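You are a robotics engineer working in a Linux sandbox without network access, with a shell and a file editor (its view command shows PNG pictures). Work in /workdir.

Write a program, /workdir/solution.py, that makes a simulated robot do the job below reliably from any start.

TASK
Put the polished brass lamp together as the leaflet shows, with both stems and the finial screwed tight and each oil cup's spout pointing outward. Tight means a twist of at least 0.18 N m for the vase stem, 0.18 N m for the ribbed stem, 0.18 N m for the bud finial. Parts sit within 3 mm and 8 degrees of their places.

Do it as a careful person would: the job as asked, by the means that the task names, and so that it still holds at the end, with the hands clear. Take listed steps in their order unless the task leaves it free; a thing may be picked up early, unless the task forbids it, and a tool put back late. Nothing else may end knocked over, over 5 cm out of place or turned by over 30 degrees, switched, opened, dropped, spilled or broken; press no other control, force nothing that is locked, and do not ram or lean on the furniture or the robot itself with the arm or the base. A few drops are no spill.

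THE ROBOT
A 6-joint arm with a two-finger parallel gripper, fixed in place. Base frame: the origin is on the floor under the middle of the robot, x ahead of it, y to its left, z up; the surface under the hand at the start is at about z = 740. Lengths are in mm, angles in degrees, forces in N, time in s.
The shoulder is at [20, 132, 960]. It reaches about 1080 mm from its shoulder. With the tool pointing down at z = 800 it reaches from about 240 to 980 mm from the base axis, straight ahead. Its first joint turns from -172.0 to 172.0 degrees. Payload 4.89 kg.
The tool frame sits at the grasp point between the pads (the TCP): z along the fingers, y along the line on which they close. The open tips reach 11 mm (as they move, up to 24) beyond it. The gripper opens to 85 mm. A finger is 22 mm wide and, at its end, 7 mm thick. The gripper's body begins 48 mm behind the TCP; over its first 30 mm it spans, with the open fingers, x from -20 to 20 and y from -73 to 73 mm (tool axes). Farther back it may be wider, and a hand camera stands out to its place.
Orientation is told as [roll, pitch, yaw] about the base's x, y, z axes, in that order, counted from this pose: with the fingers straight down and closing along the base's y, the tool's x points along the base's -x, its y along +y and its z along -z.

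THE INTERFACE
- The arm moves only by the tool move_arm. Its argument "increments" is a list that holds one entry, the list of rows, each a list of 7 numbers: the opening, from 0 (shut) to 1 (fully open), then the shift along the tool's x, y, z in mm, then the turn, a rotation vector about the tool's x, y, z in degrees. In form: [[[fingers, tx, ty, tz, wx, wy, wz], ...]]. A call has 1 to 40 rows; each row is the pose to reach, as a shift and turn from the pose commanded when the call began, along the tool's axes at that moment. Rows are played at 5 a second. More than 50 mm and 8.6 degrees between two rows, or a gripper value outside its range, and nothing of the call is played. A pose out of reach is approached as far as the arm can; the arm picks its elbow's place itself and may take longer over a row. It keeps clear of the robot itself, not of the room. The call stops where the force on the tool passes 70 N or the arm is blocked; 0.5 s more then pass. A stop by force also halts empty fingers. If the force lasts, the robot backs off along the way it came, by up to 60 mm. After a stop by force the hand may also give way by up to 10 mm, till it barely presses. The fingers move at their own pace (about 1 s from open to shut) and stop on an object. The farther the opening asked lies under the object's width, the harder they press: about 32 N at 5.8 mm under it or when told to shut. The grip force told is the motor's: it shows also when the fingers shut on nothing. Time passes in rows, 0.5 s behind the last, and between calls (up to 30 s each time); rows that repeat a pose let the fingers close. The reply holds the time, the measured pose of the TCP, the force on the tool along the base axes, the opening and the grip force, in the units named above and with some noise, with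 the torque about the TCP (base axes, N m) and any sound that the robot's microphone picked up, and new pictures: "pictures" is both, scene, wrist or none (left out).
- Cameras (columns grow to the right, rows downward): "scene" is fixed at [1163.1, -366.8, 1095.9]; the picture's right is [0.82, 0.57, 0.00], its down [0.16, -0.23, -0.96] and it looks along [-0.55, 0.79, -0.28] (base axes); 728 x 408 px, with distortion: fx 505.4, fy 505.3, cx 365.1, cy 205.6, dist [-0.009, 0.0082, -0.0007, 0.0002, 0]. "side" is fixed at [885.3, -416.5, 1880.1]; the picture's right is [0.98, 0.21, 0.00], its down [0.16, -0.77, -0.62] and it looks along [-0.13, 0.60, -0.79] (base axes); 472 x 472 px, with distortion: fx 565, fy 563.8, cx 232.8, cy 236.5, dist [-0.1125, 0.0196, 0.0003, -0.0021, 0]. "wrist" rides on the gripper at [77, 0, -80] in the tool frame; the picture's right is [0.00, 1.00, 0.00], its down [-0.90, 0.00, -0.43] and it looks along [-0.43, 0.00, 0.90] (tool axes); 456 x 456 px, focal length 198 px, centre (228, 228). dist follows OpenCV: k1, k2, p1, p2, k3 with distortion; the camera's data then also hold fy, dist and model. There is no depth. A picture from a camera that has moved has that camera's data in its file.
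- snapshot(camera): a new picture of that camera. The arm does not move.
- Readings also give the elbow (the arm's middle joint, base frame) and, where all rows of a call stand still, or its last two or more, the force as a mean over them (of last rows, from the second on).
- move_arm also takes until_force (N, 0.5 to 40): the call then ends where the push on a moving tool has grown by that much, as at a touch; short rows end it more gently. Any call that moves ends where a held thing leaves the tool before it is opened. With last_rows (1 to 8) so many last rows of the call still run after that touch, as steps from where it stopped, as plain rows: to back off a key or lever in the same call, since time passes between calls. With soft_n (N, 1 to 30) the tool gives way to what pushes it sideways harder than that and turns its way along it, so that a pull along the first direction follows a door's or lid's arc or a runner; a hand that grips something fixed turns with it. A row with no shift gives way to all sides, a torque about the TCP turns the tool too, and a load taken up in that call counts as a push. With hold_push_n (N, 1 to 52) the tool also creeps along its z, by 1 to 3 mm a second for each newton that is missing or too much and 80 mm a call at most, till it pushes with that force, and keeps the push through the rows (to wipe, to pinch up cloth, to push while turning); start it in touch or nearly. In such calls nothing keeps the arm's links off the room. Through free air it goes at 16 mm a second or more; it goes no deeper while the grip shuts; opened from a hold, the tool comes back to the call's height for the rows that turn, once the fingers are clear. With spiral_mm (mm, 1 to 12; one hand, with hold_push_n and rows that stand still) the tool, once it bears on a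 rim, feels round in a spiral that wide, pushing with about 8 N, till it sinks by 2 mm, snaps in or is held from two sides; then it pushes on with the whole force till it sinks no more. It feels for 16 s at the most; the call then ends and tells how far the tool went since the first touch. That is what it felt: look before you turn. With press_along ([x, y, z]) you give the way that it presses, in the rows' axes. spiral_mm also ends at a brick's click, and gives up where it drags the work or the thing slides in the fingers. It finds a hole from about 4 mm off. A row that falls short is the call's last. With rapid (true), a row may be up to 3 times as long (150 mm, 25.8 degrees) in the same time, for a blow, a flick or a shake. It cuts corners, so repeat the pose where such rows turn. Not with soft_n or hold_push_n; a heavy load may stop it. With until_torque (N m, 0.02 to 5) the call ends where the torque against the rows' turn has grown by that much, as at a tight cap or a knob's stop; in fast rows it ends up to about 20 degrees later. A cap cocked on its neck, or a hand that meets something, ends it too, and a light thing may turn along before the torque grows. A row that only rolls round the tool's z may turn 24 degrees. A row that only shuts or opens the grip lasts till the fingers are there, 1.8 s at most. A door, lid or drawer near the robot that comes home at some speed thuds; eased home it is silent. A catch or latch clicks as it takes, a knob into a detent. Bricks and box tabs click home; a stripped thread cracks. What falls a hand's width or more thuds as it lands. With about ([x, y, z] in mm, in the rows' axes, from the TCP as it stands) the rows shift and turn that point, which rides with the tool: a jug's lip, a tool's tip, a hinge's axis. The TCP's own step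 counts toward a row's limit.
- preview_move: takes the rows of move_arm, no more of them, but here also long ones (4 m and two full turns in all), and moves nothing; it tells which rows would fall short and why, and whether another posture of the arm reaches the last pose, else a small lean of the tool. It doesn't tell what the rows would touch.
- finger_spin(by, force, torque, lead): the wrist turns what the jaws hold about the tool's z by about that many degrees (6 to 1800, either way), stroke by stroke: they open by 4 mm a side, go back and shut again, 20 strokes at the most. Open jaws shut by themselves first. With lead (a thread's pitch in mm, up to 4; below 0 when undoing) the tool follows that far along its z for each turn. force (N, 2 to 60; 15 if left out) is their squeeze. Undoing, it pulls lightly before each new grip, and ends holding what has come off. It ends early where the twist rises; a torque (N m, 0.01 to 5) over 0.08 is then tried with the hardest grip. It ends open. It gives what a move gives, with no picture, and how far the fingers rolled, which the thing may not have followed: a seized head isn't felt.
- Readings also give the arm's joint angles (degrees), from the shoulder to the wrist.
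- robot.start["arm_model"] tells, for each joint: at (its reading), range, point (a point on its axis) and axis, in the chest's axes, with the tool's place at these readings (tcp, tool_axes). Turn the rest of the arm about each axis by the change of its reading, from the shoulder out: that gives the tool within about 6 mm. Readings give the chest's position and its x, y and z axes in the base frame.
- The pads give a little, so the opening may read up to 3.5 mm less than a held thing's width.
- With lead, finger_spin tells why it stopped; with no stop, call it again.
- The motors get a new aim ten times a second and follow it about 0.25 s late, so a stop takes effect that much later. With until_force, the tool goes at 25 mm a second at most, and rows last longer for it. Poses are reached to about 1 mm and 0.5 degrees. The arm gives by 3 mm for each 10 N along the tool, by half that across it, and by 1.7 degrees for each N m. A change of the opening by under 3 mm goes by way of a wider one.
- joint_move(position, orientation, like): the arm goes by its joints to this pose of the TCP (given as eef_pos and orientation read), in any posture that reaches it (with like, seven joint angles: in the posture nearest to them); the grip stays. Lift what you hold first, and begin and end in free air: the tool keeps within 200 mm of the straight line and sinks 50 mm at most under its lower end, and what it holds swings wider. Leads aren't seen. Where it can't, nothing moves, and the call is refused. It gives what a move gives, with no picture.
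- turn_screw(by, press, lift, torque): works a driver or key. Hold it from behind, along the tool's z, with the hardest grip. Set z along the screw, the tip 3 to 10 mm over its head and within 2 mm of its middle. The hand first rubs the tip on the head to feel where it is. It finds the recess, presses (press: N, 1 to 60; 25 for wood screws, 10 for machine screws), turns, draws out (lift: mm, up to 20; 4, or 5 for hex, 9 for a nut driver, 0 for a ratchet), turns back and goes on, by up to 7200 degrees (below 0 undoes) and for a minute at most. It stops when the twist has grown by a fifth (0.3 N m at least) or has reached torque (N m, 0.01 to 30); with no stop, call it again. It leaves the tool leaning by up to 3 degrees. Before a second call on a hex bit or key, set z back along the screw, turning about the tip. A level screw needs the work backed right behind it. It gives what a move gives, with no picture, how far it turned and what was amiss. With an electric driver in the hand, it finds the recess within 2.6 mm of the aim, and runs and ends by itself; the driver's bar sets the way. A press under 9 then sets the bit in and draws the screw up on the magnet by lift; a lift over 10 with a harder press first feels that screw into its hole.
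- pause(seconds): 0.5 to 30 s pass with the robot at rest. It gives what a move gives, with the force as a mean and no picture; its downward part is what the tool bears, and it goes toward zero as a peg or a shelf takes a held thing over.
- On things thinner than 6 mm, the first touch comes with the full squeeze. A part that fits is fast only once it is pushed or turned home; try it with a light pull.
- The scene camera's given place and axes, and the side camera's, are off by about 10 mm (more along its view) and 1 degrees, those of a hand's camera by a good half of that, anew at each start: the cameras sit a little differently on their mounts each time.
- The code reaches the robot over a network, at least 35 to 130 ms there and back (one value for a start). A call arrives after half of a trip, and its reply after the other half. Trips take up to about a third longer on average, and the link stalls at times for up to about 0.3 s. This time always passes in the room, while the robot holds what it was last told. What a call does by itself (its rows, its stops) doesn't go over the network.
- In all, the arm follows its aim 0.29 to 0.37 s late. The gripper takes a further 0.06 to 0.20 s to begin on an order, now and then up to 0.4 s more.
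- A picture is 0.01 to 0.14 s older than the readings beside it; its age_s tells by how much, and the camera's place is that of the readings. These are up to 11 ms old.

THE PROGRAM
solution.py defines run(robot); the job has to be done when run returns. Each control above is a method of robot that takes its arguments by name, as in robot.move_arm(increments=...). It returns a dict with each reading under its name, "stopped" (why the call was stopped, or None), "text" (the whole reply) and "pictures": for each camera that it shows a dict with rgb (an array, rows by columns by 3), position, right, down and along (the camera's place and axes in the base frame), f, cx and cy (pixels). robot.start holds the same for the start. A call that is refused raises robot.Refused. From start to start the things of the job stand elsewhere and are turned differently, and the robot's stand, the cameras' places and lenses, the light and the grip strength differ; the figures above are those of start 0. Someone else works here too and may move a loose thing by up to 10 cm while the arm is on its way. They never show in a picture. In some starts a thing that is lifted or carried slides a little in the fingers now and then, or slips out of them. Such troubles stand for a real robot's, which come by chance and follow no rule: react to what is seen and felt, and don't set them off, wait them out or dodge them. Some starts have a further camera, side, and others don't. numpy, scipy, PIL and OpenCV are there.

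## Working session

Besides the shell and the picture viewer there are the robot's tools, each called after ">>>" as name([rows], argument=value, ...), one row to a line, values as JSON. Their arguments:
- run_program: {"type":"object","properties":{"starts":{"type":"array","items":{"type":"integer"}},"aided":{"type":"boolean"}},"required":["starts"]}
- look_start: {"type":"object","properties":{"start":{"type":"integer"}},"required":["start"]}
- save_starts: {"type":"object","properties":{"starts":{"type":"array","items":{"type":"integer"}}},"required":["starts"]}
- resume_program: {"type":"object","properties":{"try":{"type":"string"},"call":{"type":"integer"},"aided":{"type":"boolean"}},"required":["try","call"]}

Start 0 reads:
t: 0.0
eef_pos: [529.4, 283.4, 1042.7]
orientation: [0.0, -0.1, 0.0]
contact_force: [0.8, 0.6, -0.5]
wrist_torque: [0.01, 0.0, 0.05]
width: 85.4
gripper_force: 0.0
joint angles: [17.0, 7.0, 0.0, 97.4, 104.4, 90.0, 17.0]
elbow: [107.3, 23.1, 1380.4]
chest position: [-0.2, 0.1, 959.8]
chest axes: [[1.0, 0.0, 0.0], [0.0, 1.0, 0.0], [0.0, 0.0, 1.0]]
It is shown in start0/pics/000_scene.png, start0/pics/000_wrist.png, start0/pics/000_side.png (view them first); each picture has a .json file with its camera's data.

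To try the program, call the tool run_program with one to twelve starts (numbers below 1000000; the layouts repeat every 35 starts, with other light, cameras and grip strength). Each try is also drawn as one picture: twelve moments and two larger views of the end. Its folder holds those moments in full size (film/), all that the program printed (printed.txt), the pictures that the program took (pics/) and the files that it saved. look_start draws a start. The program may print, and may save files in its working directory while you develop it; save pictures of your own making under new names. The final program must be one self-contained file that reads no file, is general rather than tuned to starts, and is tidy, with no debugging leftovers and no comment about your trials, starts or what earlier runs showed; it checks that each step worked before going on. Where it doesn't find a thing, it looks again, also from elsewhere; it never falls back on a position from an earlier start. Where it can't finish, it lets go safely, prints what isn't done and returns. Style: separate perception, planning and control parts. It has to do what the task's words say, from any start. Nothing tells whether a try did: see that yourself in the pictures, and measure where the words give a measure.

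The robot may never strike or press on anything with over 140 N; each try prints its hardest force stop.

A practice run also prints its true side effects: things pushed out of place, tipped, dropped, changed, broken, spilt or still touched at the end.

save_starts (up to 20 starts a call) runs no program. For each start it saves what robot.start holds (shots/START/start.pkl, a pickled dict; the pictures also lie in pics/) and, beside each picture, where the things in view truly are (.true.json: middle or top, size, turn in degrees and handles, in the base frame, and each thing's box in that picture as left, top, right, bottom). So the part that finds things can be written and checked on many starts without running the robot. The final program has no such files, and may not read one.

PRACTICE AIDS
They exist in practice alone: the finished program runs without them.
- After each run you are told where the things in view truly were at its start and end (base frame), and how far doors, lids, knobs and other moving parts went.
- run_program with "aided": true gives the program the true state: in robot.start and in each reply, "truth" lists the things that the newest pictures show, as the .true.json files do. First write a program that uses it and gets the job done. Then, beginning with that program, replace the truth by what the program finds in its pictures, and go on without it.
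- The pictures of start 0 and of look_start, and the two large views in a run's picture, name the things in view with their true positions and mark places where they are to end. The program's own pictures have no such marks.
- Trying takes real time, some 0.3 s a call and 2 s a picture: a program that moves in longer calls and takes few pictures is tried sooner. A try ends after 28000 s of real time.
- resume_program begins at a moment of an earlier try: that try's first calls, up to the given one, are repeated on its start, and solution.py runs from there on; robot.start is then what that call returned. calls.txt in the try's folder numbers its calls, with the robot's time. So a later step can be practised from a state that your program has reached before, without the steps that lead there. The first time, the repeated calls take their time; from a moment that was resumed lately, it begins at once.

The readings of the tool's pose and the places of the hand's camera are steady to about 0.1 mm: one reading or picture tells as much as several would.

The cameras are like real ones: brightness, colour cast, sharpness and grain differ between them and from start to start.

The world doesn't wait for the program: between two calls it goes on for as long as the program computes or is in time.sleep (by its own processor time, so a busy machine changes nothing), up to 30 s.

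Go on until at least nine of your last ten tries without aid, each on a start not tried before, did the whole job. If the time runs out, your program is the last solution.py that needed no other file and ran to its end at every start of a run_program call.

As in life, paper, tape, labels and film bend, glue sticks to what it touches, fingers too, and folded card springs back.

```bash
cd /workdir; ls -laR . | head -50; cat start0/pics/*.json; nproc; python3 -V; pip list 2>/dev/null | head -50
```

```text
.:
total 16
drwxr-xr-x  4 agent agent 4096 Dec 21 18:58 .
drwxr-xr-x 22 root  root  4096 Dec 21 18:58 ..
drwxr-xr-x  2 agent agent 4096 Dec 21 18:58 pics
drwxr-xr-x  3 agent agent 4096 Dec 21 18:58 start0

./pics:
total 8
drwxr-xr-x 2 agent agent 4096 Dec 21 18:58 .
drwxr-xr-x 4 agent agent 4096 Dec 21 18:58 ..

./start0:
total 12
drwxr-xr-x 3 agent agent 4096 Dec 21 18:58 .
drwxr-xr-x 4 agent agent 4096 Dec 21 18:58 ..
drwxr-xr-x 2 agent agent 4096 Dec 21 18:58 pics

./start0/pics:
total 968
drwxr-xr-x 2 agent agent   4096 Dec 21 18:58 .
drwxr-xr-x 3 agent agent   4096 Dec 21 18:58 ..
-rw-r--r-- 1 agent agent    271 Jan  1  1970 000_scene.json
-rw-r--r-- 1 agent agent 378735 Jan  1  1970 000_scene.png
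-rw-r--r-- 1 agent agent    275 Jan  1  1970 000_side.json
-rw-r--r-- 1 agent agent 324500 Jan  1  1970 000_side.png
-rw-r--r-- 1 agent agent    194 Jan  1  1970 000_wrist.json
-rw-r--r-- 1 agent agent 258824 Jan  1  1970 000_wrist.png
{"position": [1163.1, -366.8, 1095.9], "right": [0.82, 0.5724, 0.0], "down": [0.1622, -0.2323, -0.959], "along": [-0.549, 0.7864, -0.2833], "f": 505.4, "cx": 365.1, "cy": 205.6, "fy": 505.3, "dist": [-0.009, 0.0082, -0.0007, 0.0002, 0], "model": "radial", "age_s": 0.097}{"position": [885.3, -416.5, 1880.1], "right": [0.9787, 0.2055, 0.0], "down": [0.1616, -0.7697, -0.6176], "along": [-0.1269, 0.6044, -0.7865], "f": 565.0, "cx": 232.8, "cy": 236.5, "fy": 563.8, "dist": [-0.1125, 0.0196, 0.0003, -0.0021, 0], "model": "radial", "age_s": 0.073}{"position": [452.0, 284.3, 1122.9], "right": [-0.0016, 1.0, -0.0003], "down": [0.9023, 0.0016, 0.4311], "along": [0.4311, 0.0005, -0.9023], "f": 198.5, "cx": 228.0, "cy": 228.0, "age_s": 0.093}2
Python 3.13.15
```

View /workdir/start0/pics/000_scene.png

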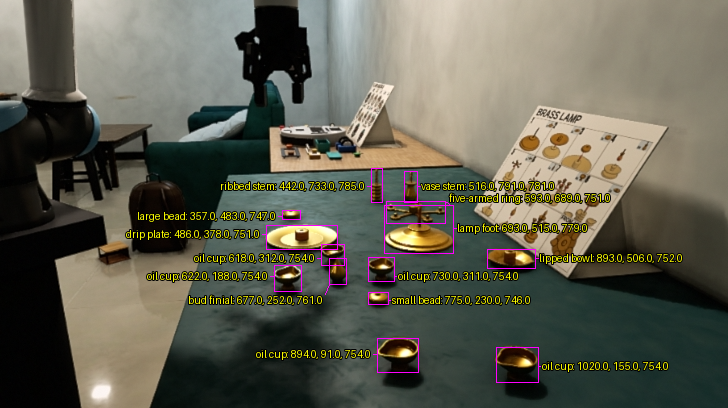

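View /workdir/start0/pics/000_wrist.png

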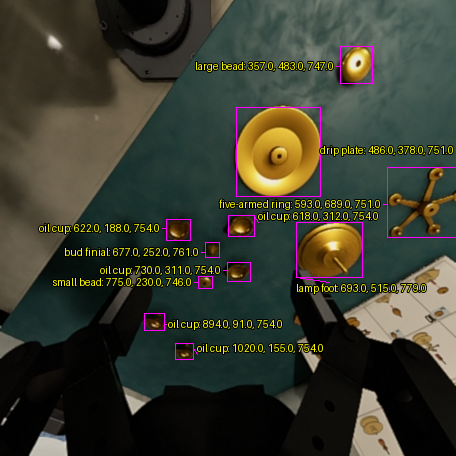

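View /workdir/start0/pics/000_side.png

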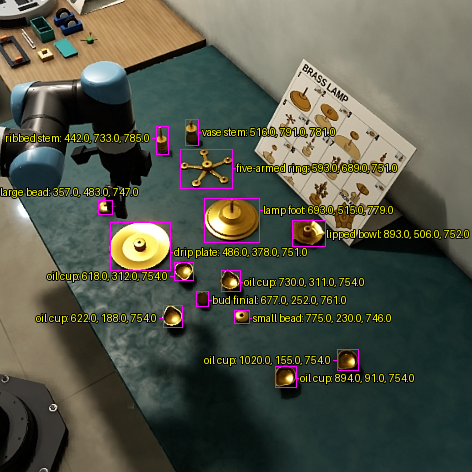

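>>> save_starts(starts=[0,1,2,3,4,5,6,7,8,9,10,11,12,13,14,15,16,17,18,19])

```text
shots/0: start.pkl, pics/000_scene.true.json, pics/000_wrist.true.json, pics/000_side.true.json
shots/1: start.pkl, pics/000_scene.true.json, pics/000_wrist.true.json, pics/000_side.true.json
shots/2: start.pkl, pics/000_scene.true.json, pics/000_wrist.true.json, pics/000_side.true.json
shots/3: start.pkl, pics/000_scene.true.json, pics/000_wrist.true.json, pics/000_side.true.json
shots/4: start.pkl, pics/000_scene.true.json, pics/000_wrist.true.json, pics/000_side.true.json
shots/5: start.pkl, pics/000_scene.true.json, pics/000_wrist.true.json, pics/000_side.true.json
shots/6: start.pkl, pics/000_scene.true.json, pics/000_wrist.true.json, pics/000_side.true.json
shots/7: start.pkl, pics/000_scene.true.json, pics/000_wrist.true.json, pics/000_side.true.json
shots/8: start.pkl, pics/000_scene.true.json, pics/000_wrist.true.json, pics/000_side.true.json
shots/9: start.pkl, pics/000_scene.true.json, pics/000_wrist.true.json, pics/000_side.true.json
shots/10: start.pkl, pics/000_scene.true.json, pics/000_wrist.true.json, pics/000_side.true.json
shots/11: start.pkl, pics/000_scene.true.json, pics/000_wrist.true.json, pics/000_side.true.json
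shots/12: start.pkl, pics/000_scene.true.json, pics/000_wrist.true.json, pics/000_side.true.json
shots/13: start.pkl, pics/000_scene.true.json, pics/000_wrist.true.json, pics/000_side.true.json
shots/14: start.pkl, pics/000_scene.true.json, pics/000_wrist.true.json, pics/000_side.true.json
shots/15: start.pkl, pics/000_scene.true.json, pics/000_wrist.true.json, pics/000_side.true.json
shots/16: start.pkl, pics/000_scene.true.json, pics/000_wrist.true.json, pics/000_side.true.json
shots/17: start.pkl, pics/000_scene.true.json, pics/000_wrist.true.json, pics/000_side.true.json
shots/18: start.pkl, pics/000_scene.true.json, pics/000_wrist.true.json, pics/000_side.true.json
shots/19: start.pkl, pics/000_scene.true.json, pics/000_wrist.true.json, pics/000_side.true.json
```

>>> look_start(start=1)

```text
t: 0.0
eef_pos: [553.8, 84.9, 1018.6]
orientation: [0.0, 0.0, 0.1]
contact_force: [-0.2, -0.2, 0.1]
wrist_torque: [0.0, 0.01, 0.01]
width: 85.3
gripper_force: 0.1
joint angles: [-5.8, 1.5, 0.0, 107.0, 108.5, 90.0, -5.8]
elbow: [71.7, 4.8, 1384.0]
chest position: [-0.0, -0.1, 959.9]
chest axes: [[1.0, 0.0004, 0.0], [-0.0004, 1.0, 0.0], [0.0, 0.0, 1.0]]
pictures: runs/002_start1/pics/000_scene.png, runs/002_start1/pics/000_wrist.png, runs/002_start1/pics/000_side.png
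```

View /workdir/runs/002_start1/pics/000_scene.png

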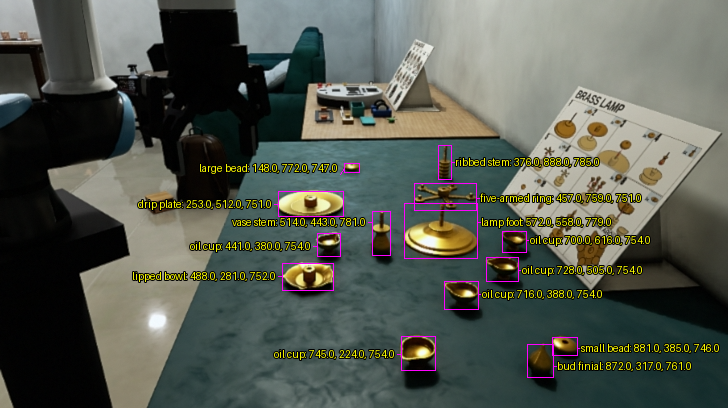

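View /workdir/runs/002_start1/pics/000_side.png

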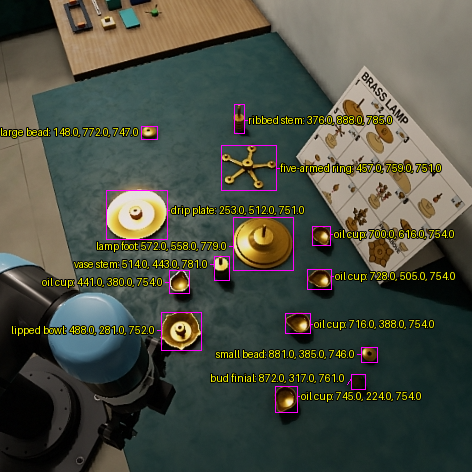

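>>> save_starts(starts=[20,21,22,23,24,25,26,27,28,29,30,31,32,33,34,35,36,37,38,39])

```text
shots/20: start.pkl, pics/000_scene.true.json, pics/000_wrist.true.json, pics/000_side.true.json
shots/21: start.pkl, pics/000_scene.true.json, pics/000_wrist.true.json, pics/000_side.true.json
shots/22: start.pkl, pics/000_scene.true.json, pics/000_wrist.true.json, pics/000_side.true.json
shots/23: start.pkl, pics/000_scene.true.json, pics/000_wrist.true.json, pics/000_side.true.json
shots/24: start.pkl, pics/000_scene.true.json, pics/000_wrist.true.json, pics/000_side.true.json
shots/25: start.pkl, pics/000_scene.true.json, pics/000_wrist.true.json, pics/000_side.true.json
shots/26: start.pkl, pics/000_scene.true.json, pics/000_wrist.true.json, pics/000_side.true.json
shots/27: start.pkl, pics/000_scene.true.json, pics/000_wrist.true.json, pics/000_side.true.json
shots/28: start.pkl, pics/000_scene.true.json, pics/000_wrist.true.json, pics/000_side.true.json
shots/29: start.pkl, pics/000_scene.true.json, pics/000_wrist.true.json, pics/000_side.true.json
shots/30: start.pkl, pics/000_scene.true.json, pics/000_wrist.true.json, pics/000_side.true.json
shots/31: start.pkl, pics/000_scene.true.json, pics/000_wrist.true.json, pics/000_side.true.json
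shots/32: start.pkl, pics/000_scene.true.json, pics/000_wrist.true.json, pics/000_side.true.json
shots/33: start.pkl, pics/000_scene.true.json, pics/000_wrist.true.json, pics/000_side.true.json
shots/34: start.pkl, pics/000_scene.true.json, pics/000_wrist.true.json, pics/000_side.true.json
shots/35: start.pkl, pics/000_scene.true.json, pics/000_wrist.true.json, pics/000_side.true.json
shots/36: start.pkl, pics/000_scene.true.json, pics/000_wrist.true.json, pics/000_side.true.json
shots/37: start.pkl, pics/000_scene.true.json, pics/000_wrist.true.json, pics/000_side.true.json
shots/38: start.pkl, pics/000_scene.true.json, pics/000_wrist.true.json, pics/000_side.true.json
shots/39: start.pkl, pics/000_scene.true.json, pics/000_wrist.true.json, pics/000_side.true.json
```

```bash
cd /workdir; mkdir -p tmp tools; cat > tools/mont.py <<'E'
import pickle,sys,numpy as np,cv2
def load(s): return pickle.load(open(f'/workdir/shots/{s}/start.pkl','rb'))
def mont(ims,cols,path,labels=None):
    h=max(i.shape[0] for i in ims);w=max(i.shape[1] for i in ims)
    rows=(len(ims)+cols-1)//cols
    M=np.zeros((rows*h,cols*w,3),np.uint8)
    for k,i in enumerate(ims):
        i=np.ascontiguousarray(i).copy()
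        if i.ndim==2: i=np.dstack([i]*3)
        if labels: cv2.putText(i,str(labels[k]),(5,18),0,0.6,(255,0,255),2)
        M[k//cols*h:k//cols*h+i.shape[0],k%cols*w:k%cols*w+i.shape[1]]=i
    cv2.imwrite(path,M[...,::-1])
E
sleep 5; python3 - <<'E'
import sys; sys.path.insert(0,'tools')
from mont import *
import json,glob
for s in range(20):
    d=load(s)
    T=json.load(open(f'shots/{s}/pics/000_scene.true.json'))['things']
    print(s,d['eef_pos'],d['orientation'],list(d['pictures']),d['pictures']['scene']['position'],d['pictures']['scene']['rgb'].shape,d['pictures']['wrist']['rgb'].shape,d['pictures']['wrist']['f'],len(T),[(t['centre'],t['size']) for t in T if t['name']=='lamp foot'])
mont([load(s)['pictures']['scene']['rgb'] for s in range(12)],3,'tmp/m1.png',list(range(12)))
mont([load(s)['pictures']['wrist']['rgb'] for s in range(12)],4,'tmp/m2.png',list(range(12)))
E
```

```text
0 [529.4, 283.4, 1042.7] [0.0, -0.1, 0.0] ['scene', 'wrist', 'side'] [1163.1 -366.8 1095.9] (408, 728, 3) (456, 456, 3) 198.5 14 [([693.0, 515.0, 779.0], [144.0, 144.0, 79.0])]
1 [553.8, 84.9, 1018.6] [0.0, 0.0, 0.1] ['scene', 'wrist', 'side'] [1029.4 -216.8 1192. ] (408, 728, 3) (456, 456, 3) 198.5 14 [([572.0, 558.0, 779.0], [144.0, 144.0, 79.0])]
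2 [543.5, 114.8, 996.4] [0.0, 0.0, 0.0] ['scene', 'wrist', 'side'] [-246.5  496.4 1307.8] (408, 728, 3) (456, 456, 3) 198.5 14 [([752.0, 535.0, 779.0], [144.0, 144.0, 79.0])]
3 [242.7, 431.0, 1084.5] [0.0, 0.0, 0.0] ['scene', 'wrist', 'side'] [1060.2 -317.4 1200.3] (408, 728, 3) (456, 456, 3) 198.5 14 [([643.0, 512.0, 779.0], [144.0, 144.0, 79.0])]
4 [502.5, 252.2, 1049.2] [0.0, 0.0, 0.0] ['scene', 'wrist', 'side'] [1101.8 -351.7 1211.9] (408, 728, 3) (456, 456, 3) 198.5 14 [([655.0, 385.0, 779.0], [144.0, 144.0, 79.0])]
5 [65.3, 436.7, 1026.8] [0.0, 0.0, 0.0] ['scene', 'wrist', 'side'] [-373.6  654.9 1132.7] (408, 728, 3) (456, 456, 3) 198.5 14 [([719.0, 538.0, 779.0], [144.0, 144.0, 79.0])]
6 [166.0, 504.9, 1030.2] [0.0, 0.0, 0.0] ['scene', 'wrist', 'side'] [ 525.9 -320.4 1122.2] (408, 728, 3) (456, 456, 3) 198.5 14 [([561.0, 553.0, 779.0], [144.0, 144.0, 79.0])]
7 [418.1, -287.5, 1064.6] [0.0, 0.0, 0.0] ['scene', 'wrist', 'side'] [  432.8 -1156.   1283. ] (408, 728, 3) (456, 456, 3) 198.5 14 [([582.0, -281.0, 779.0], [144.0, 144.0, 79.0])]
8 [549.9, -71.9, 1008.7] [0.0, 0.0, 0.0] ['scene', 'wrist', 'side'] [-329.5  750.7 1195.5] (408, 728, 3) (456, 456, 3) 198.5 14 [([635.0, 455.0, 779.0], [144.0, 144.0, 79.0])]
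9 [642.7, -31.6, 1057.9] [0.0, 0.0, 0.0] ['scene', 'wrist', 'side'] [ 896.2 -529.9 1111.1] (408, 728, 3) (456, 456, 3) 198.5 14 [([778.0, 463.0, 779.0], [144.0, 144.0, 79.0])]
10 [508.0, 300.6, 996.2] [0.0, 0.0, 0.0] ['scene', 'wrist', 'side'] [-408.7  473.1 1235.9] (408, 728, 3) (456, 456, 3) 198.5 14 [([350.0, 468.0, 779.0], [144.0, 144.0, 79.0])]
11 [336.1, 377.8, 1083.4] [0.0, 0.0, 0.0] ['scene', 'wrist', 'side'] [1005.1 -485.4 1145.2] (408, 728, 3) (456, 456, 3) 198.5 14 [([469.0, 282.0, 779.0], [144.0, 144.0, 79.0])]
12 [552.9, -113.7, 1041.1] [0.0, 0.0, 0.0] ['scene', 'wrist', 'side'] [ 939.6 -416.4 1227.6] (408, 728, 3) (456, 456, 3) 198.5 14 [([745.0, 466.0, 779.0], [144.0, 144.0, 79.0])]
13 [525.9, 194.4, 1098.5] [0.0, 0.0, 0.0] ['scene', 'wrist', 'side'] [ 966.7 -482.7 1080.5] (408, 728, 3) (456, 456, 3) 198.5 14 [([643.0, 507.0, 779.0], [144.0, 144.0, 79.0])]
14 [138.2, 582.4, 1075.4] [0.0, 0.0, 0.0] ['scene', 'wrist', 'side'] [ 857.3 -354.2 1293.3] (408, 728, 3) (456, 456, 3) 198.5 14 [([429.0, 310.0, 779.0], [144.0, 144.0, 79.0])]
15 [559.3, 40.1, 999.0] [0.0, -0.1, 0.0] ['scene', 'wrist', 'side'] [-621.5  790.3 1223.7] (408, 728, 3) (456, 456, 3) 198.5 14 [([733.0, 408.0, 779.0], [144.0, 144.0, 79.0])]
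16 [73.1, 552.2, 1009.9] [0.0, 0.0, 0.0] ['scene', 'wrist', 'side'] [ 752.4 -391.6 1324.2] (408, 728, 3) (456, 456, 3) 198.5 14 [([524.0, 574.0, 779.0], [144.0, 144.0, 79.0])]
17 [446.1, 297.8, 1022.8] [0.0, 0.1, 0.1] ['scene', 'wrist', 'side'] [-769.9  798.9 1405.3] (408, 728, 3) (456, 456, 3) 198.5 14 [([378.0, 432.0, 779.0], [144.0, 144.0, 79.0])]
18 [539.3, 122.5, 1029.1] [0.0, 0.0, -0.1] ['scene', 'wrist', 'side'] [  55.1 -759.  1201.4] (408, 728, 3) (456, 456, 3) 198.5 14 [([734.0, -83.0, 779.0], [144.0, 144.0, 79.0])]
19 [492.4, -140.9, 1011.3] [0.0, 0.0, 0.1] ['scene', 'wrist', 'side'] [ 928.9 -599.8 1245.7] (408, 728, 3) (456, 456, 3) 198.5 14 [([412.0, 249.0, 779.0], [144.0, 144.0, 79.0])]
```

View /workdir/tmp/m1.png

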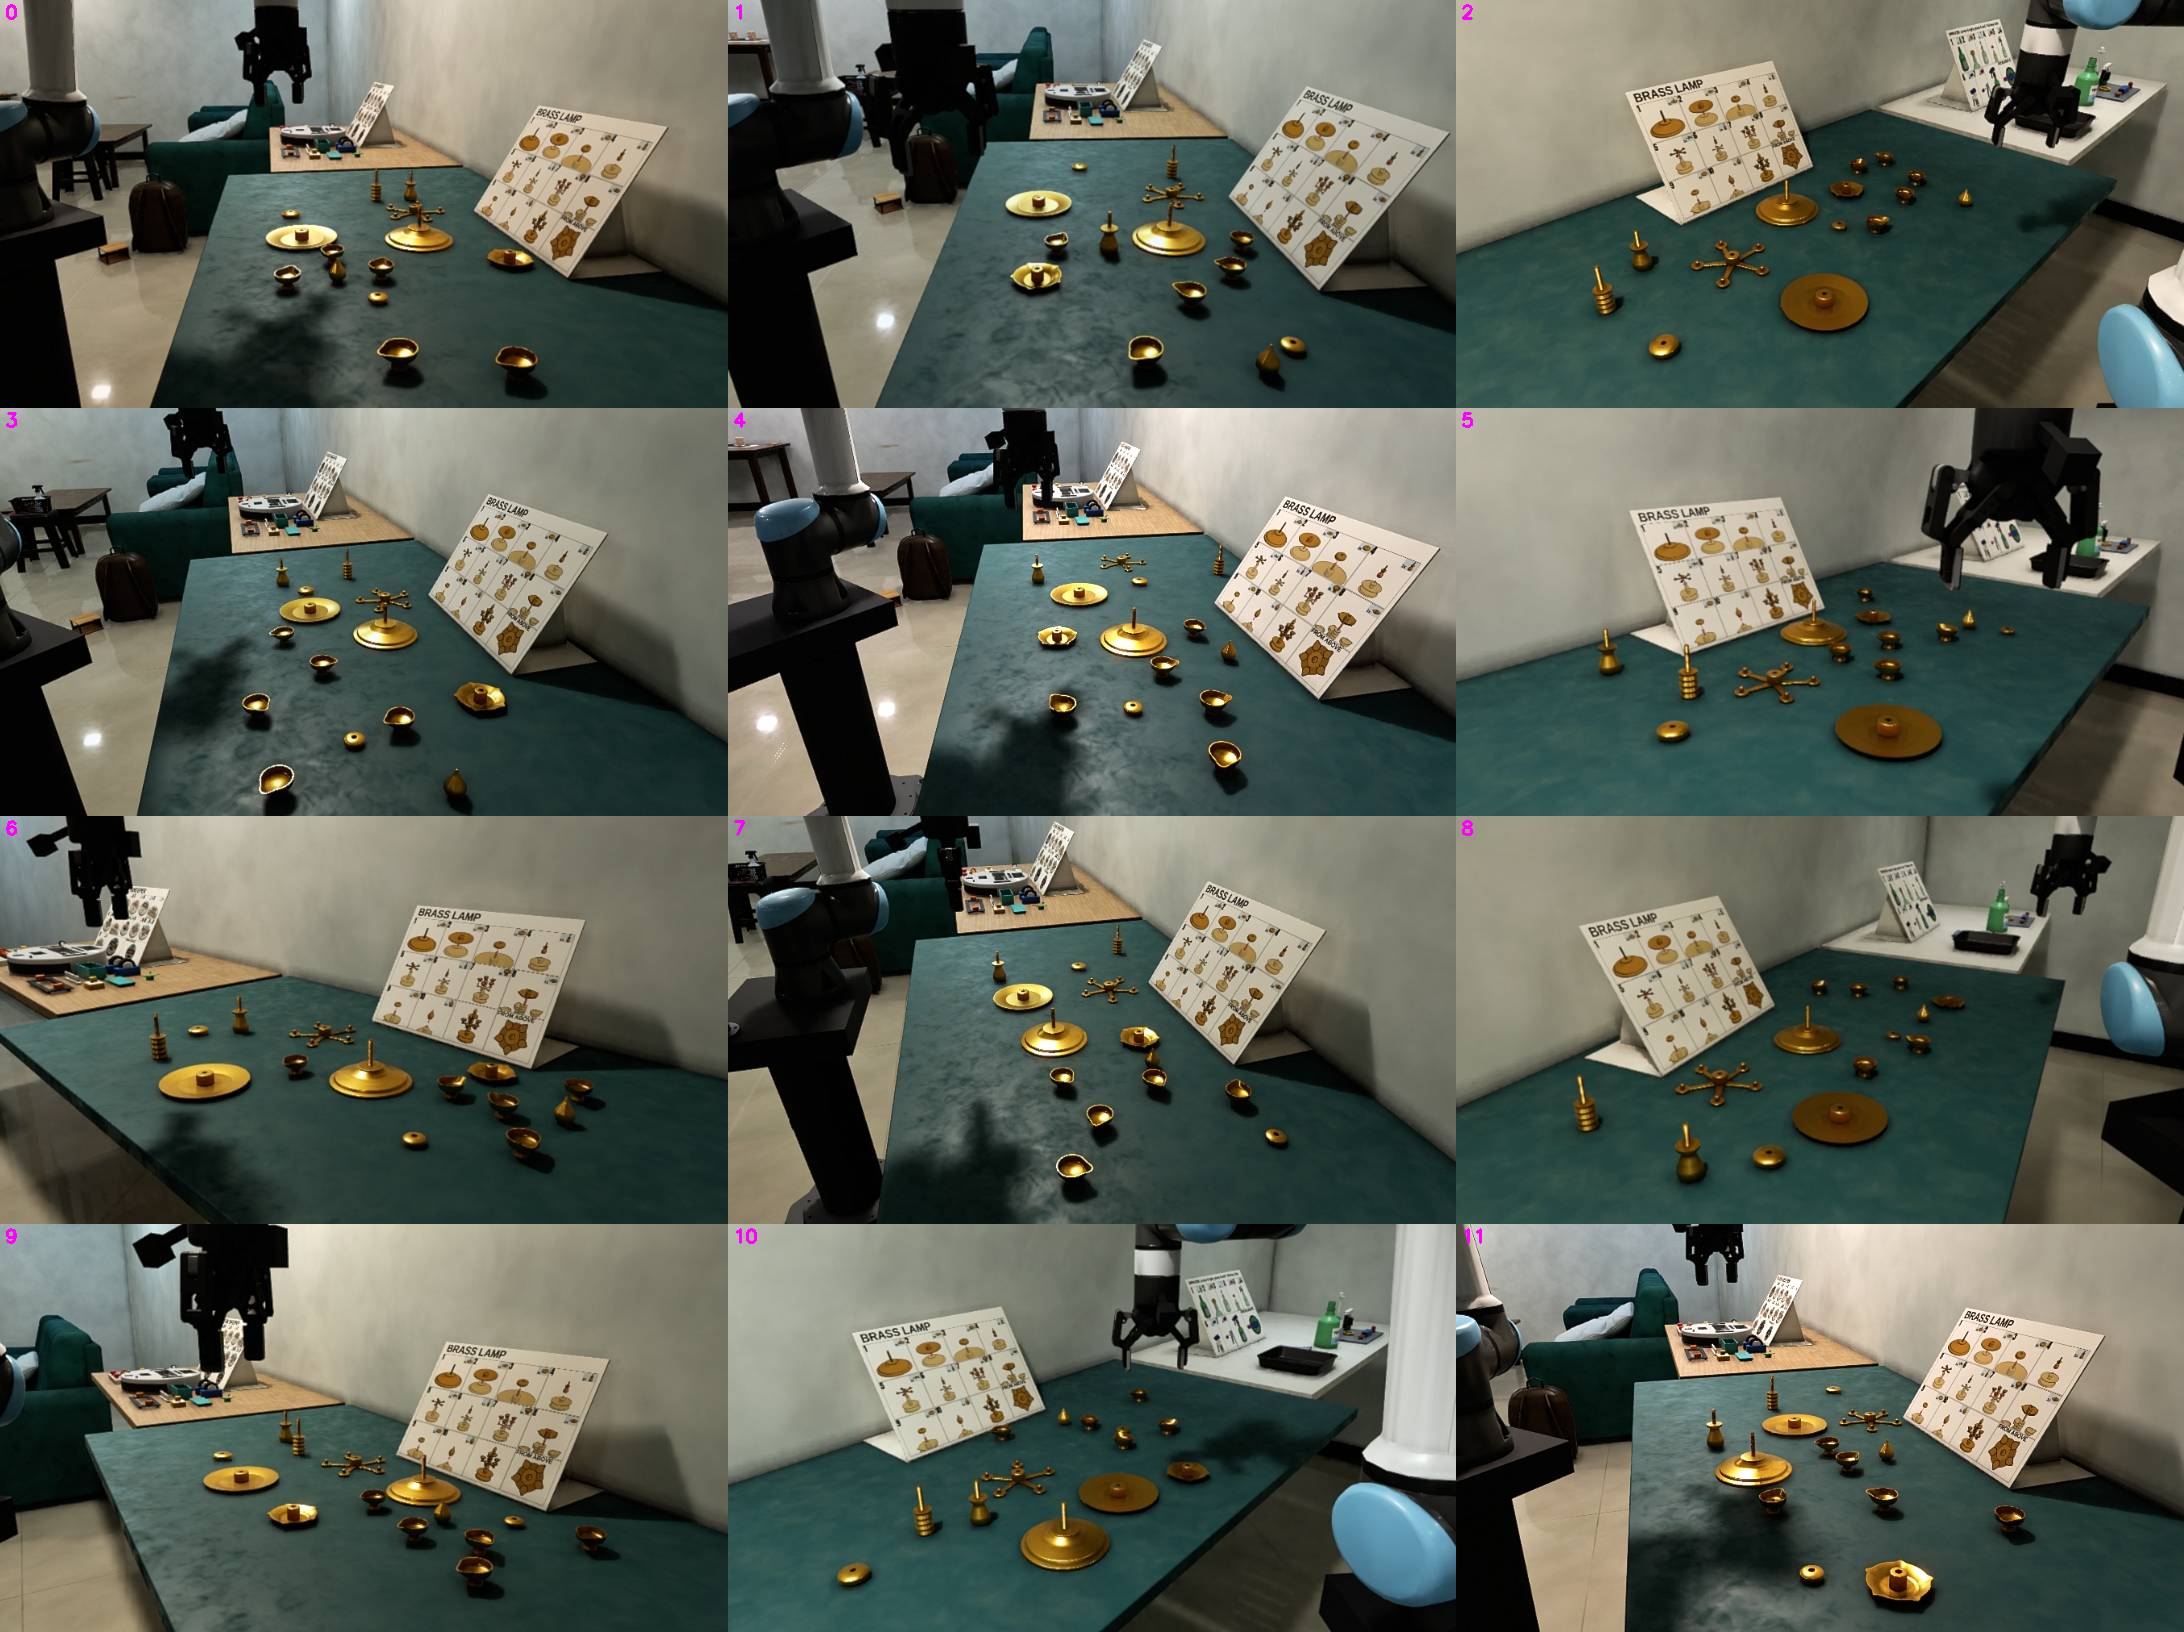

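View /workdir/tmp/m2.png

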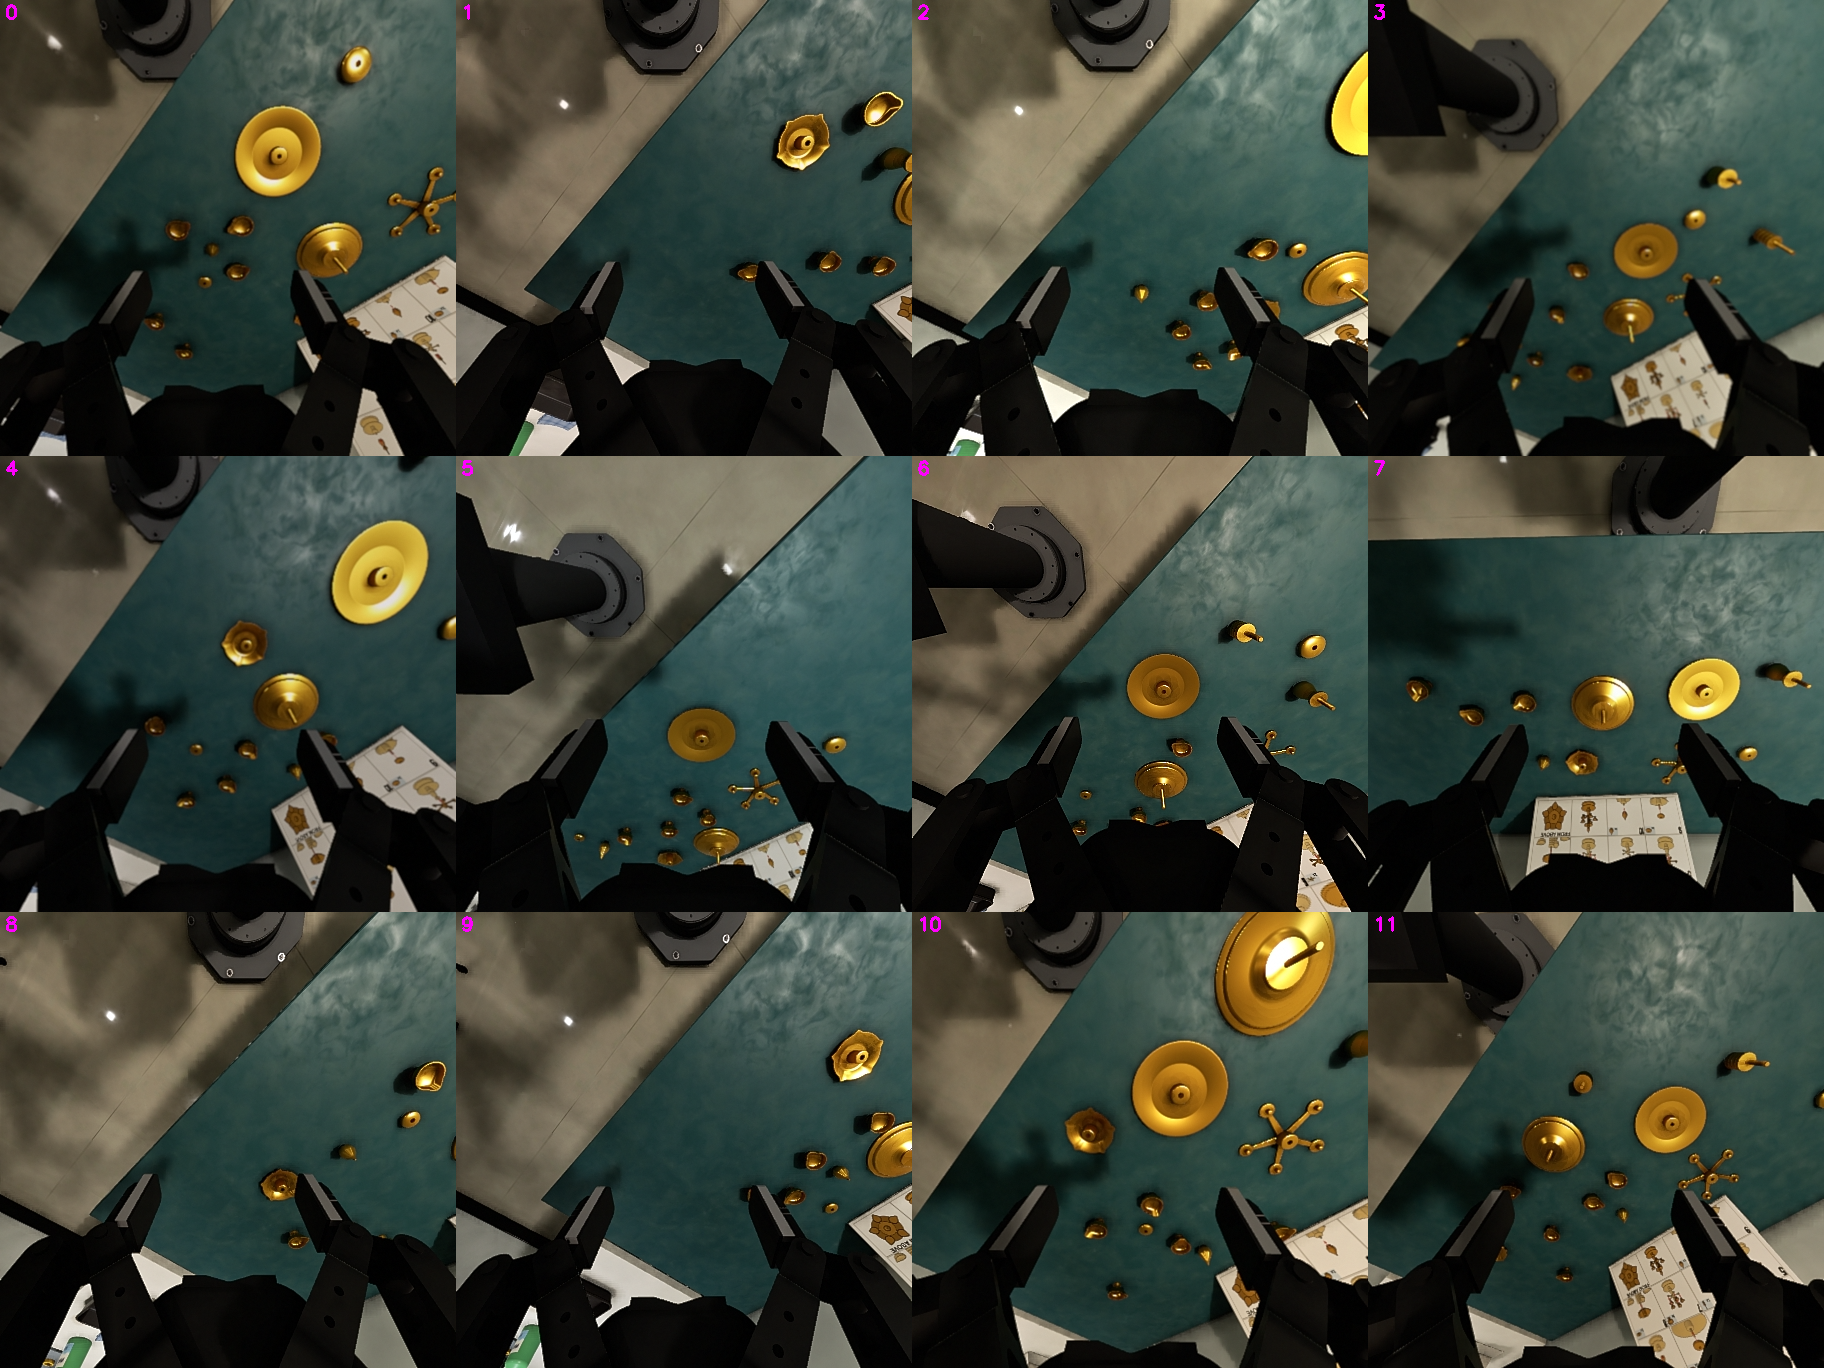

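```bash
cd /workdir; python3 - <<'E'
import sys; sys.path.insert(0,'tools')
from mont import *
import json,glob,collections
from scipy.spatial.transform import Rotation as Rot
np.set_printoptions(precision=2,suppress=True,linewidth=200)
sizes=collections.defaultdict(collections.Counter)
allp=[]
for s in range(40):
    d=load(s)
    T={}
    for f in glob.glob(f'shots/{s}/pics/*.true.json'):
        for t in json.load(open(f))['things']: T[(t['name'],tuple(t['centre']))]=t
    T=list(T.values())
    for t in T: sizes[t['name']][(tuple(t['size']),t['tilt'],tuple(t['foot_top_z']))]+=1
    P=np.array([t['centre'][:2] for t in T]); R=np.array([t['size'][0]/2 for t in T])
    r=np.hypot(*P.T); az=np.degrees(np.arctan2(P[:,1],P[:,0]))
    D=np.linalg.norm(P[:,None]-P[None],axis=2)-R[:,None]-R[None]+np.eye(len(P))*1000
    w=d['pictures']['wrist']
    Rt=Rot.from_euler('xyz',d['orientation'],degrees=True).as_matrix()@np.diag([-1,1,-1])
    foot=[t['centre'] for t in T if t['name']=='lamp foot'][0]
    print(s,len(T),len(d['pictures']),'r',r.min().round(),r.max().round(),'az',az.min().round(),az.max().round(),'gap',D.min().round(),'foot r',np.hypot(*foot[:2]).round(),'cam',Rt.T@(w['position']-d['eef_pos']),Rt.T@w['along'],w['f'],'sh',d['chest position'][2])
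for k,v in sizes.items(): print(k,dict(v))
E
```

```text
0 14 3 r 601.0 1032.0 az 6.0 59.0 gap 35.0 foot r 863.0 cam [ 77.26   0.9  -80.33] [-0.43  0.    0.9 ] 198.5 sh 959.8
1 14 3 r 563.0 964.0 az 17.0 79.0 gap 38.0 foot r 799.0 cam [ 77.6    0.34 -80.2 ] [-0.43 -0.    0.9 ] 198.5 sh 959.9
2 14 3 r 626.0 1051.0 az 9.0 66.0 gap 44.0 foot r 923.0 cam [ 77.8   0.3 -80.5] [-0.43  0.    0.9 ] 198.5 sh 959.8
3 14 3 r 595.0 971.0 az 2.0 70.0 gap 35.0 foot r 822.0 cam [ 75.8   0.8 -80.4] [-0.43 -0.    0.9 ] 198.5 sh 960.1
4 14 3 r 577.0 1089.0 az 8.0 66.0 gap 45.0 foot r 760.0 cam [ 76.6   0.1 -80.1] [-0.43  0.    0.9 ] 198.5 sh 959.9
5 14 3 r 557.0 1069.0 az 9.0 68.0 gap 52.0 foot r 898.0 cam [ 77.3   0.7 -80.3] [-0.43 -0.    0.9 ] 198.5 sh 960.0
6 14 3 r 612.0 1015.0 az 22.0 77.0 gap 48.0 foot r 788.0 cam [ 77.8   0.5 -80. ] [-0.43 -0.    0.9 ] 198.5 sh 960.2
7 14 3 r 509.0 1100.0 az -52.0 12.0 gap 39.0 foot r 646.0 cam [ 77.6  -0.6 -80.1] [-0.43  0.    0.9 ] 198.5 sh 960.0
8 14 3 r 580.0 992.0 az 4.0 71.0 gap 41.0 foot r 781.0 cam [ 76.6   0.4 -80.3] [-0.43  0.    0.9 ] 198.5 sh 960.1
9 14 3 r 599.0 1093.0 az 9.0 63.0 gap 33.0 foot r 905.0 cam [ 76.3  -0.5 -80.3] [-0.43 -0.    0.9 ] 198.5 sh 960.0
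10 14 3 r 584.0 1070.0 az 13.0 70.0 gap 36.0 foot r 584.0 cam [ 77.2  -0.6 -80.4] [-0.43 -0.    0.9 ] 198.5 sh 960.0
11 14 3 r 480.0 970.0 az 3.0 67.0 gap 27.0 foot r 547.0 cam [ 76.    0.2 -80.4] [-0.43 -0.    0.9 ] 198.5 sh 959.8
12 14 3 r 589.0 999.0 az 1.0 70.0 gap 38.0 foot r 879.0 cam [ 77.4  -0.5 -80.1] [-0.43  0.    0.9 ] 198.5 sh 959.9
13 14 3 r 656.0 1033.0 az 12.0 74.0 gap 29.0 foot r 819.0 cam [ 77.6  -0.3 -80.2] [-0.43  0.    0.9 ] 198.5 sh 960.0
14 14 3 r 529.0 936.0 az 11.0 74.0 gap 38.0 foot r 529.0 cam [ 76.9  -0.7 -80. ] [-0.43  0.    0.9 ] 198.5 sh 959.9
15 14 3 r 526.0 1000.0 az 4.0 68.0 gap 37.0 foot r 839.0 cam [ 77.66   0.3  -80.24] [-0.43 -0.    0.9 ] 198.5 sh 959.9
16 14 3 r 499.0 915.0 az 16.0 84.0 gap 40.0 foot r 777.0 cam [ 76.7   0.8 -80.4] [-0.43 -0.    0.9 ] 198.5 sh 960.0
17 14 3 r 574.0 1030.0 az 23.0 84.0 gap 45.0 foot r 574.0 cam [ 76.84  -0.77 -80.47] [-0.43  0.    0.9 ] 198.5 sh 960.0
18 14 3 r 491.0 962.0 az -35.0 27.0 gap 44.0 foot r 739.0 cam [ 77.6    0.46 -80.2 ] [-0.43 -0.    0.9 ] 198.5 sh 960.0
19 14 3 r 481.0 991.0 az 2.0 65.0 gap 24.0 foot r 481.0 cam [ 77.7   -0.06 -80.5 ] [-0.43  0.    0.9 ] 198.5 sh 960.0
20 14 3 r 551.0 1098.0 az -30.0 27.0 gap 28.0 foot r 551.0 cam [ 77.26   0.8  -80.33] [-0.43 -0.    0.9 ] 198.5 sh 960.0
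21 14 3 r 557.0 961.0 az 11.0 74.0 gap 59.0 foot r 836.0 cam [ 76.3   0.8 -80.7] [-0.43 -0.    0.9 ] 198.5 sh 960.0
22 14 3 r 510.0 1054.0 az 11.0 77.0 gap 36.0 foot r 885.0 cam [ 76.4   -0.77 -79.9 ] [-0.43 -0.    0.9 ] 198.5 sh 960.0
23 14 3 r 474.0 923.0 az -27.0 45.0 gap 35.0 foot r 722.0 cam [ 78.1   -0.04 -80.6 ] [-0.43  0.    0.9 ] 198.5 sh 960.0
24 14 3 r 491.0 988.0 az 6.0 79.0 gap 36.0 foot r 733.0 cam [ 77.    1.1 -80.3] [-0.43  0.    0.9 ] 198.5 sh 960.0
25 14 3 r 586.0 1036.0 az 15.0 74.0 gap 37.0 foot r 699.0 cam [ 76.6  -0.8 -80.5] [-0.43  0.    0.9 ] 198.5 sh 960.1
26 14 3 r 566.0 973.0 az 14.0 71.0 gap 36.0 foot r 809.0 cam [ 76.34   0.11 -80.27] [-0.43 -0.    0.9 ] 198.5 sh 960.0
27 14 3 r 545.0 996.0 az 10.0 75.0 gap 29.0 foot r 785.0 cam [ 77.6  -0.2 -80.7] [-0.43  0.    0.9 ] 198.5 sh 959.9
28 14 3 r 464.0 965.0 az 5.0 82.0 gap 28.0 foot r 464.0 cam [ 76.6   0.7 -80.1] [-0.43  0.    0.9 ] 198.5 sh 960.0
29 14 3 r 568.0 1104.0 az 1.0 65.0 gap 39.0 foot r 844.0 cam [ 76.7   1.3 -80.4] [-0.43 -0.    0.9 ] 198.5 sh 960.1
30 14 3 r 574.0 1028.0 az 9.0 64.0 gap 46.0 foot r 918.0 cam [ 77.5   0.5 -80.2] [-0.43  0.    0.9 ] 198.5 sh 960.2
31 14 3 r 514.0 939.0 az -34.0 45.0 gap 41.0 foot r 736.0 cam [ 76.3   0.7 -80.1] [-0.43  0.    0.9 ] 198.5 sh 960.1
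32 14 3 r 424.0 1070.0 az -4.0 72.0 gap 40.0 foot r 697.0 cam [ 77.5  -0.7 -80.4] [-0.43  0.    0.9 ] 198.5 sh 960.1
33 14 3 r 440.0 1003.0 az 10.0 76.0 gap 52.0 foot r 835.0 cam [ 76.2  -0.1 -80. ] [-0.43  0.    0.9 ] 198.5 sh 960.1
34 14 3 r 557.0 943.0 az 6.0 78.0 gap 47.0 foot r 786.0 cam [ 76.     0.43 -80.3 ] [-0.43  0.    0.9 ] 198.5 sh 959.8
35 14 3 r 601.0 1032.0 az 6.0 59.0 gap 35.0 foot r 863.0 cam [ 78.   -0.9 -80. ] [-0.43  0.    0.9 ] 198.5 sh 960.0
36 14 3 r 563.0 964.0 az 17.0 79.0 gap 38.0 foot r 800.0 cam [ 76.5  -0.8 -80.2] [-0.43  0.    0.9 ] 198.5 sh 959.9
37 14 3 r 626.0 1051.0 az 8.0 66.0 gap 44.0 foot r 923.0 cam [ 77.4  -0.6 -80.7] [-0.43  0.    0.9 ] 198.5 sh 959.9
38 14 3 r 595.0 972.0 az 2.0 70.0 gap 34.0 foot r 821.0 cam [ 77.6  -0.3 -80.2] [-0.43  0.    0.9 ] 198.5 sh 959.8
39 14 3 r 577.0 1089.0 az 8.0 66.0 gap 45.0 foot r 760.0 cam [ 76.4  -0.8 -80.2] [-0.43 -0.    0.9 ] 198.5 sh 959.9
lamp foot {((144.0, 144.0, 79.0), 0, (740.0, 819.0)): 40}
drip plate {((152.0, 152.0, 22.0), 0, (740.0, 762.0)): 40}
large bead {((44.0, 42.0, 15.0), 0, (740.0, 755.0)): 40}
five-armed ring {((150.0, 143.0, 22.0), 0, (740.0, 762.0)): 40}
oil cup {((44.0, 53.0, 28.0), 0, (740.0, 768.0)): 200}
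lipped bowl {((82.0, 82.0, 24.0), 0, (740.0, 764.0)): 40}
small bead {((32.0, 30.0, 12.0), 0, (740.0, 752.0)): 40}
vase stem {((36.0, 36.0, 82.0), 0, (740.0, 822.0)): 40}
ribbed stem {((28.0, 28.0, 90.0), 0, (740.0, 830.0)): 40}
bud finial {((29.0, 29.0, 43.0), 0, (740.0, 783.0)): 40}
```

```bash
cd /workdir; python3 - <<'E'
import sys; sys.path.insert(0,'tools')
from mont import *
import json,glob,collections
np.set_printoptions(precision=1,suppress=True,linewidth=200)
def ray(c,uv):
    K=np.array([[c['f'],0,c['cx']],[0,c.get('fy',c['f']),c['cy']],[0,0,1]])
    p=cv2.undistortPoints(np.array([[uv]],float),K,np.array(c.get('dist',np.zeros(5)),float))[0,0]
    d=c['right']*p[0]+c['down']*p[1]+c['along']; return c['position'],d/np.linalg.norm(d)
def tri(rs):
    A=sum(np.eye(3)-np.outer(d,d) for o,d in rs); b=sum((np.eye(3)-np.outer(d,d))@o for o,d in rs); return np.linalg.solve(A,b)
d=load(0);p=d['pictures']
for a,b in [((538,106),(304,59)),((668,126),(418,151)),((572,278),(349,245)),((475,210),(254,154))]:
    print(tri([ray(p['scene'],a),ray(p['side'],b)]))
for s in range(35):
    d=load(s)
    T=json.load(open(f'shots/{s}/pics/000_scene.true.json'))['things']
    a=np.array(d['arm_model']['point'][0])
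    L=sorted([(round(np.hypot(t['centre'][0]-a[0],t['centre'][1]-a[1])),t['name']) for t in T])[::-1]
    print(s,a,[l for l in L if l[0]>900],[l[0] for l in L if l[1]=='lamp foot'])
im=load(4)['pictures']['scene']['rgb'][80:300,480:720]
cv2.imwrite('tmp/a.png',cv2.resize(im,None,fx=4,fy=4,interpolation=cv2.INTER_CUBIC)[...,::-1])
E
```

```text
[797.3 913.  981.7]
[1102.3  599.7  989.3]
[997.2 504.5 725.1]
[696.1 784.7 726.7]
0 [60.  0.  0.] [(975, 'lipped bowl'), (972, 'oil cup'), (913, 'vase stem')] [816]
1 [60.  0.  0.] [(943, 'ribbed stem'), (907, 'small bead')] [757]
2 [60.  0.  0.] [(993, 'oil cup'), (972, 'oil cup'), (933, 'vase stem'), (901, 'ribbed stem')] [875]
3 [60.  0.  0.] [(916, 'lipped bowl')] [776]
4 [60.  0.  0.] [(1055, 'ribbed stem'), (913, 'oil cup')] [709]
5 [60.  0.  0.] [(1040, 'vase stem'), (988, 'oil cup')] [851]
6 [60.  0.  0.] [(962, 'oil cup'), (923, 'lipped bowl')] [746]
7 [60.  0.  0.] [(1054, 'small bead'), (982, 'oil cup')] [593]
8 [60.  0.  0.] [(941, 'ribbed stem'), (935, 'oil cup')] [733]
9 [60.  0.  0.] [(1035, 'oil cup'), (954, 'small bead')] [854]
10 [60.  0.  0.] [(1012, 'oil cup'), (958, 'oil cup'), (939, 'bud finial')] [551]
11 [60.  0.  0.] [(913, 'oil cup'), (909, 'large bead')] [497]
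12 [60.  0.  0.] [(943, 'lipped bowl')] [828]
13 [60.  0.  0.] [(975, 'oil cup'), (924, 'bud finial'), (920, 'oil cup'), (919, 'large bead')] [773]
14 [60.  0.  0.] [] [482]
15 [60.  0.  0.] [(941, 'lipped bowl')] [787]
16 [60.  0.  0.] [] [738]
17 [60.  0.  0.] [(982, 'vase stem'), (979, 'lipped bowl'), (936, 'small bead')] [536]
18 [60.  0.  0.] [(907, 'bud finial')] [679]
19 [60.  0.  0.] [(931, 'lipped bowl')] [431]
20 [60.  0.  0.] [(1041, 'five-armed ring'), (975, 'oil cup')] [491]
21 [60.  0.  0.] [(940, 'vase stem')] [795]
22 [60.  0.  0.] [(1001, 'small bead'), (994, 'ribbed stem')] [842]
23 [60.  0.  0.] [] [663]
24 [60.  0.  0.] [(934, 'bud finial')] [688]
25 [60.  0.  0.] [(1005, 'large bead'), (980, 'oil cup'), (933, 'lipped bowl')] [658]
26 [60.  0.  0.] [(941, 'large bead'), (915, 'lipped bowl')] [762]
27 [60.  0.  0.] [(962, 'vase stem'), (943, 'bud finial')] [740]
28 [60.  0.  0.] [(908, 'oil cup')] [436]
29 [60.  0.  0.] [(1050, 'bud finial'), (988, 'oil cup'), (935, 'small bead')] [796]
30 [60.  0.  0.] [(973, 'small bead'), (969, 'bud finial')] [872]
31 [60.  0.  0.] [] [677]
32 [60.  0.  0.] [(1011, 'bud finial'), (909, 'ribbed stem')] [648]
33 [60.  0.  0.] [(949, 'small bead')] [794]
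34 [60.  0.  0.] [] [746]
```

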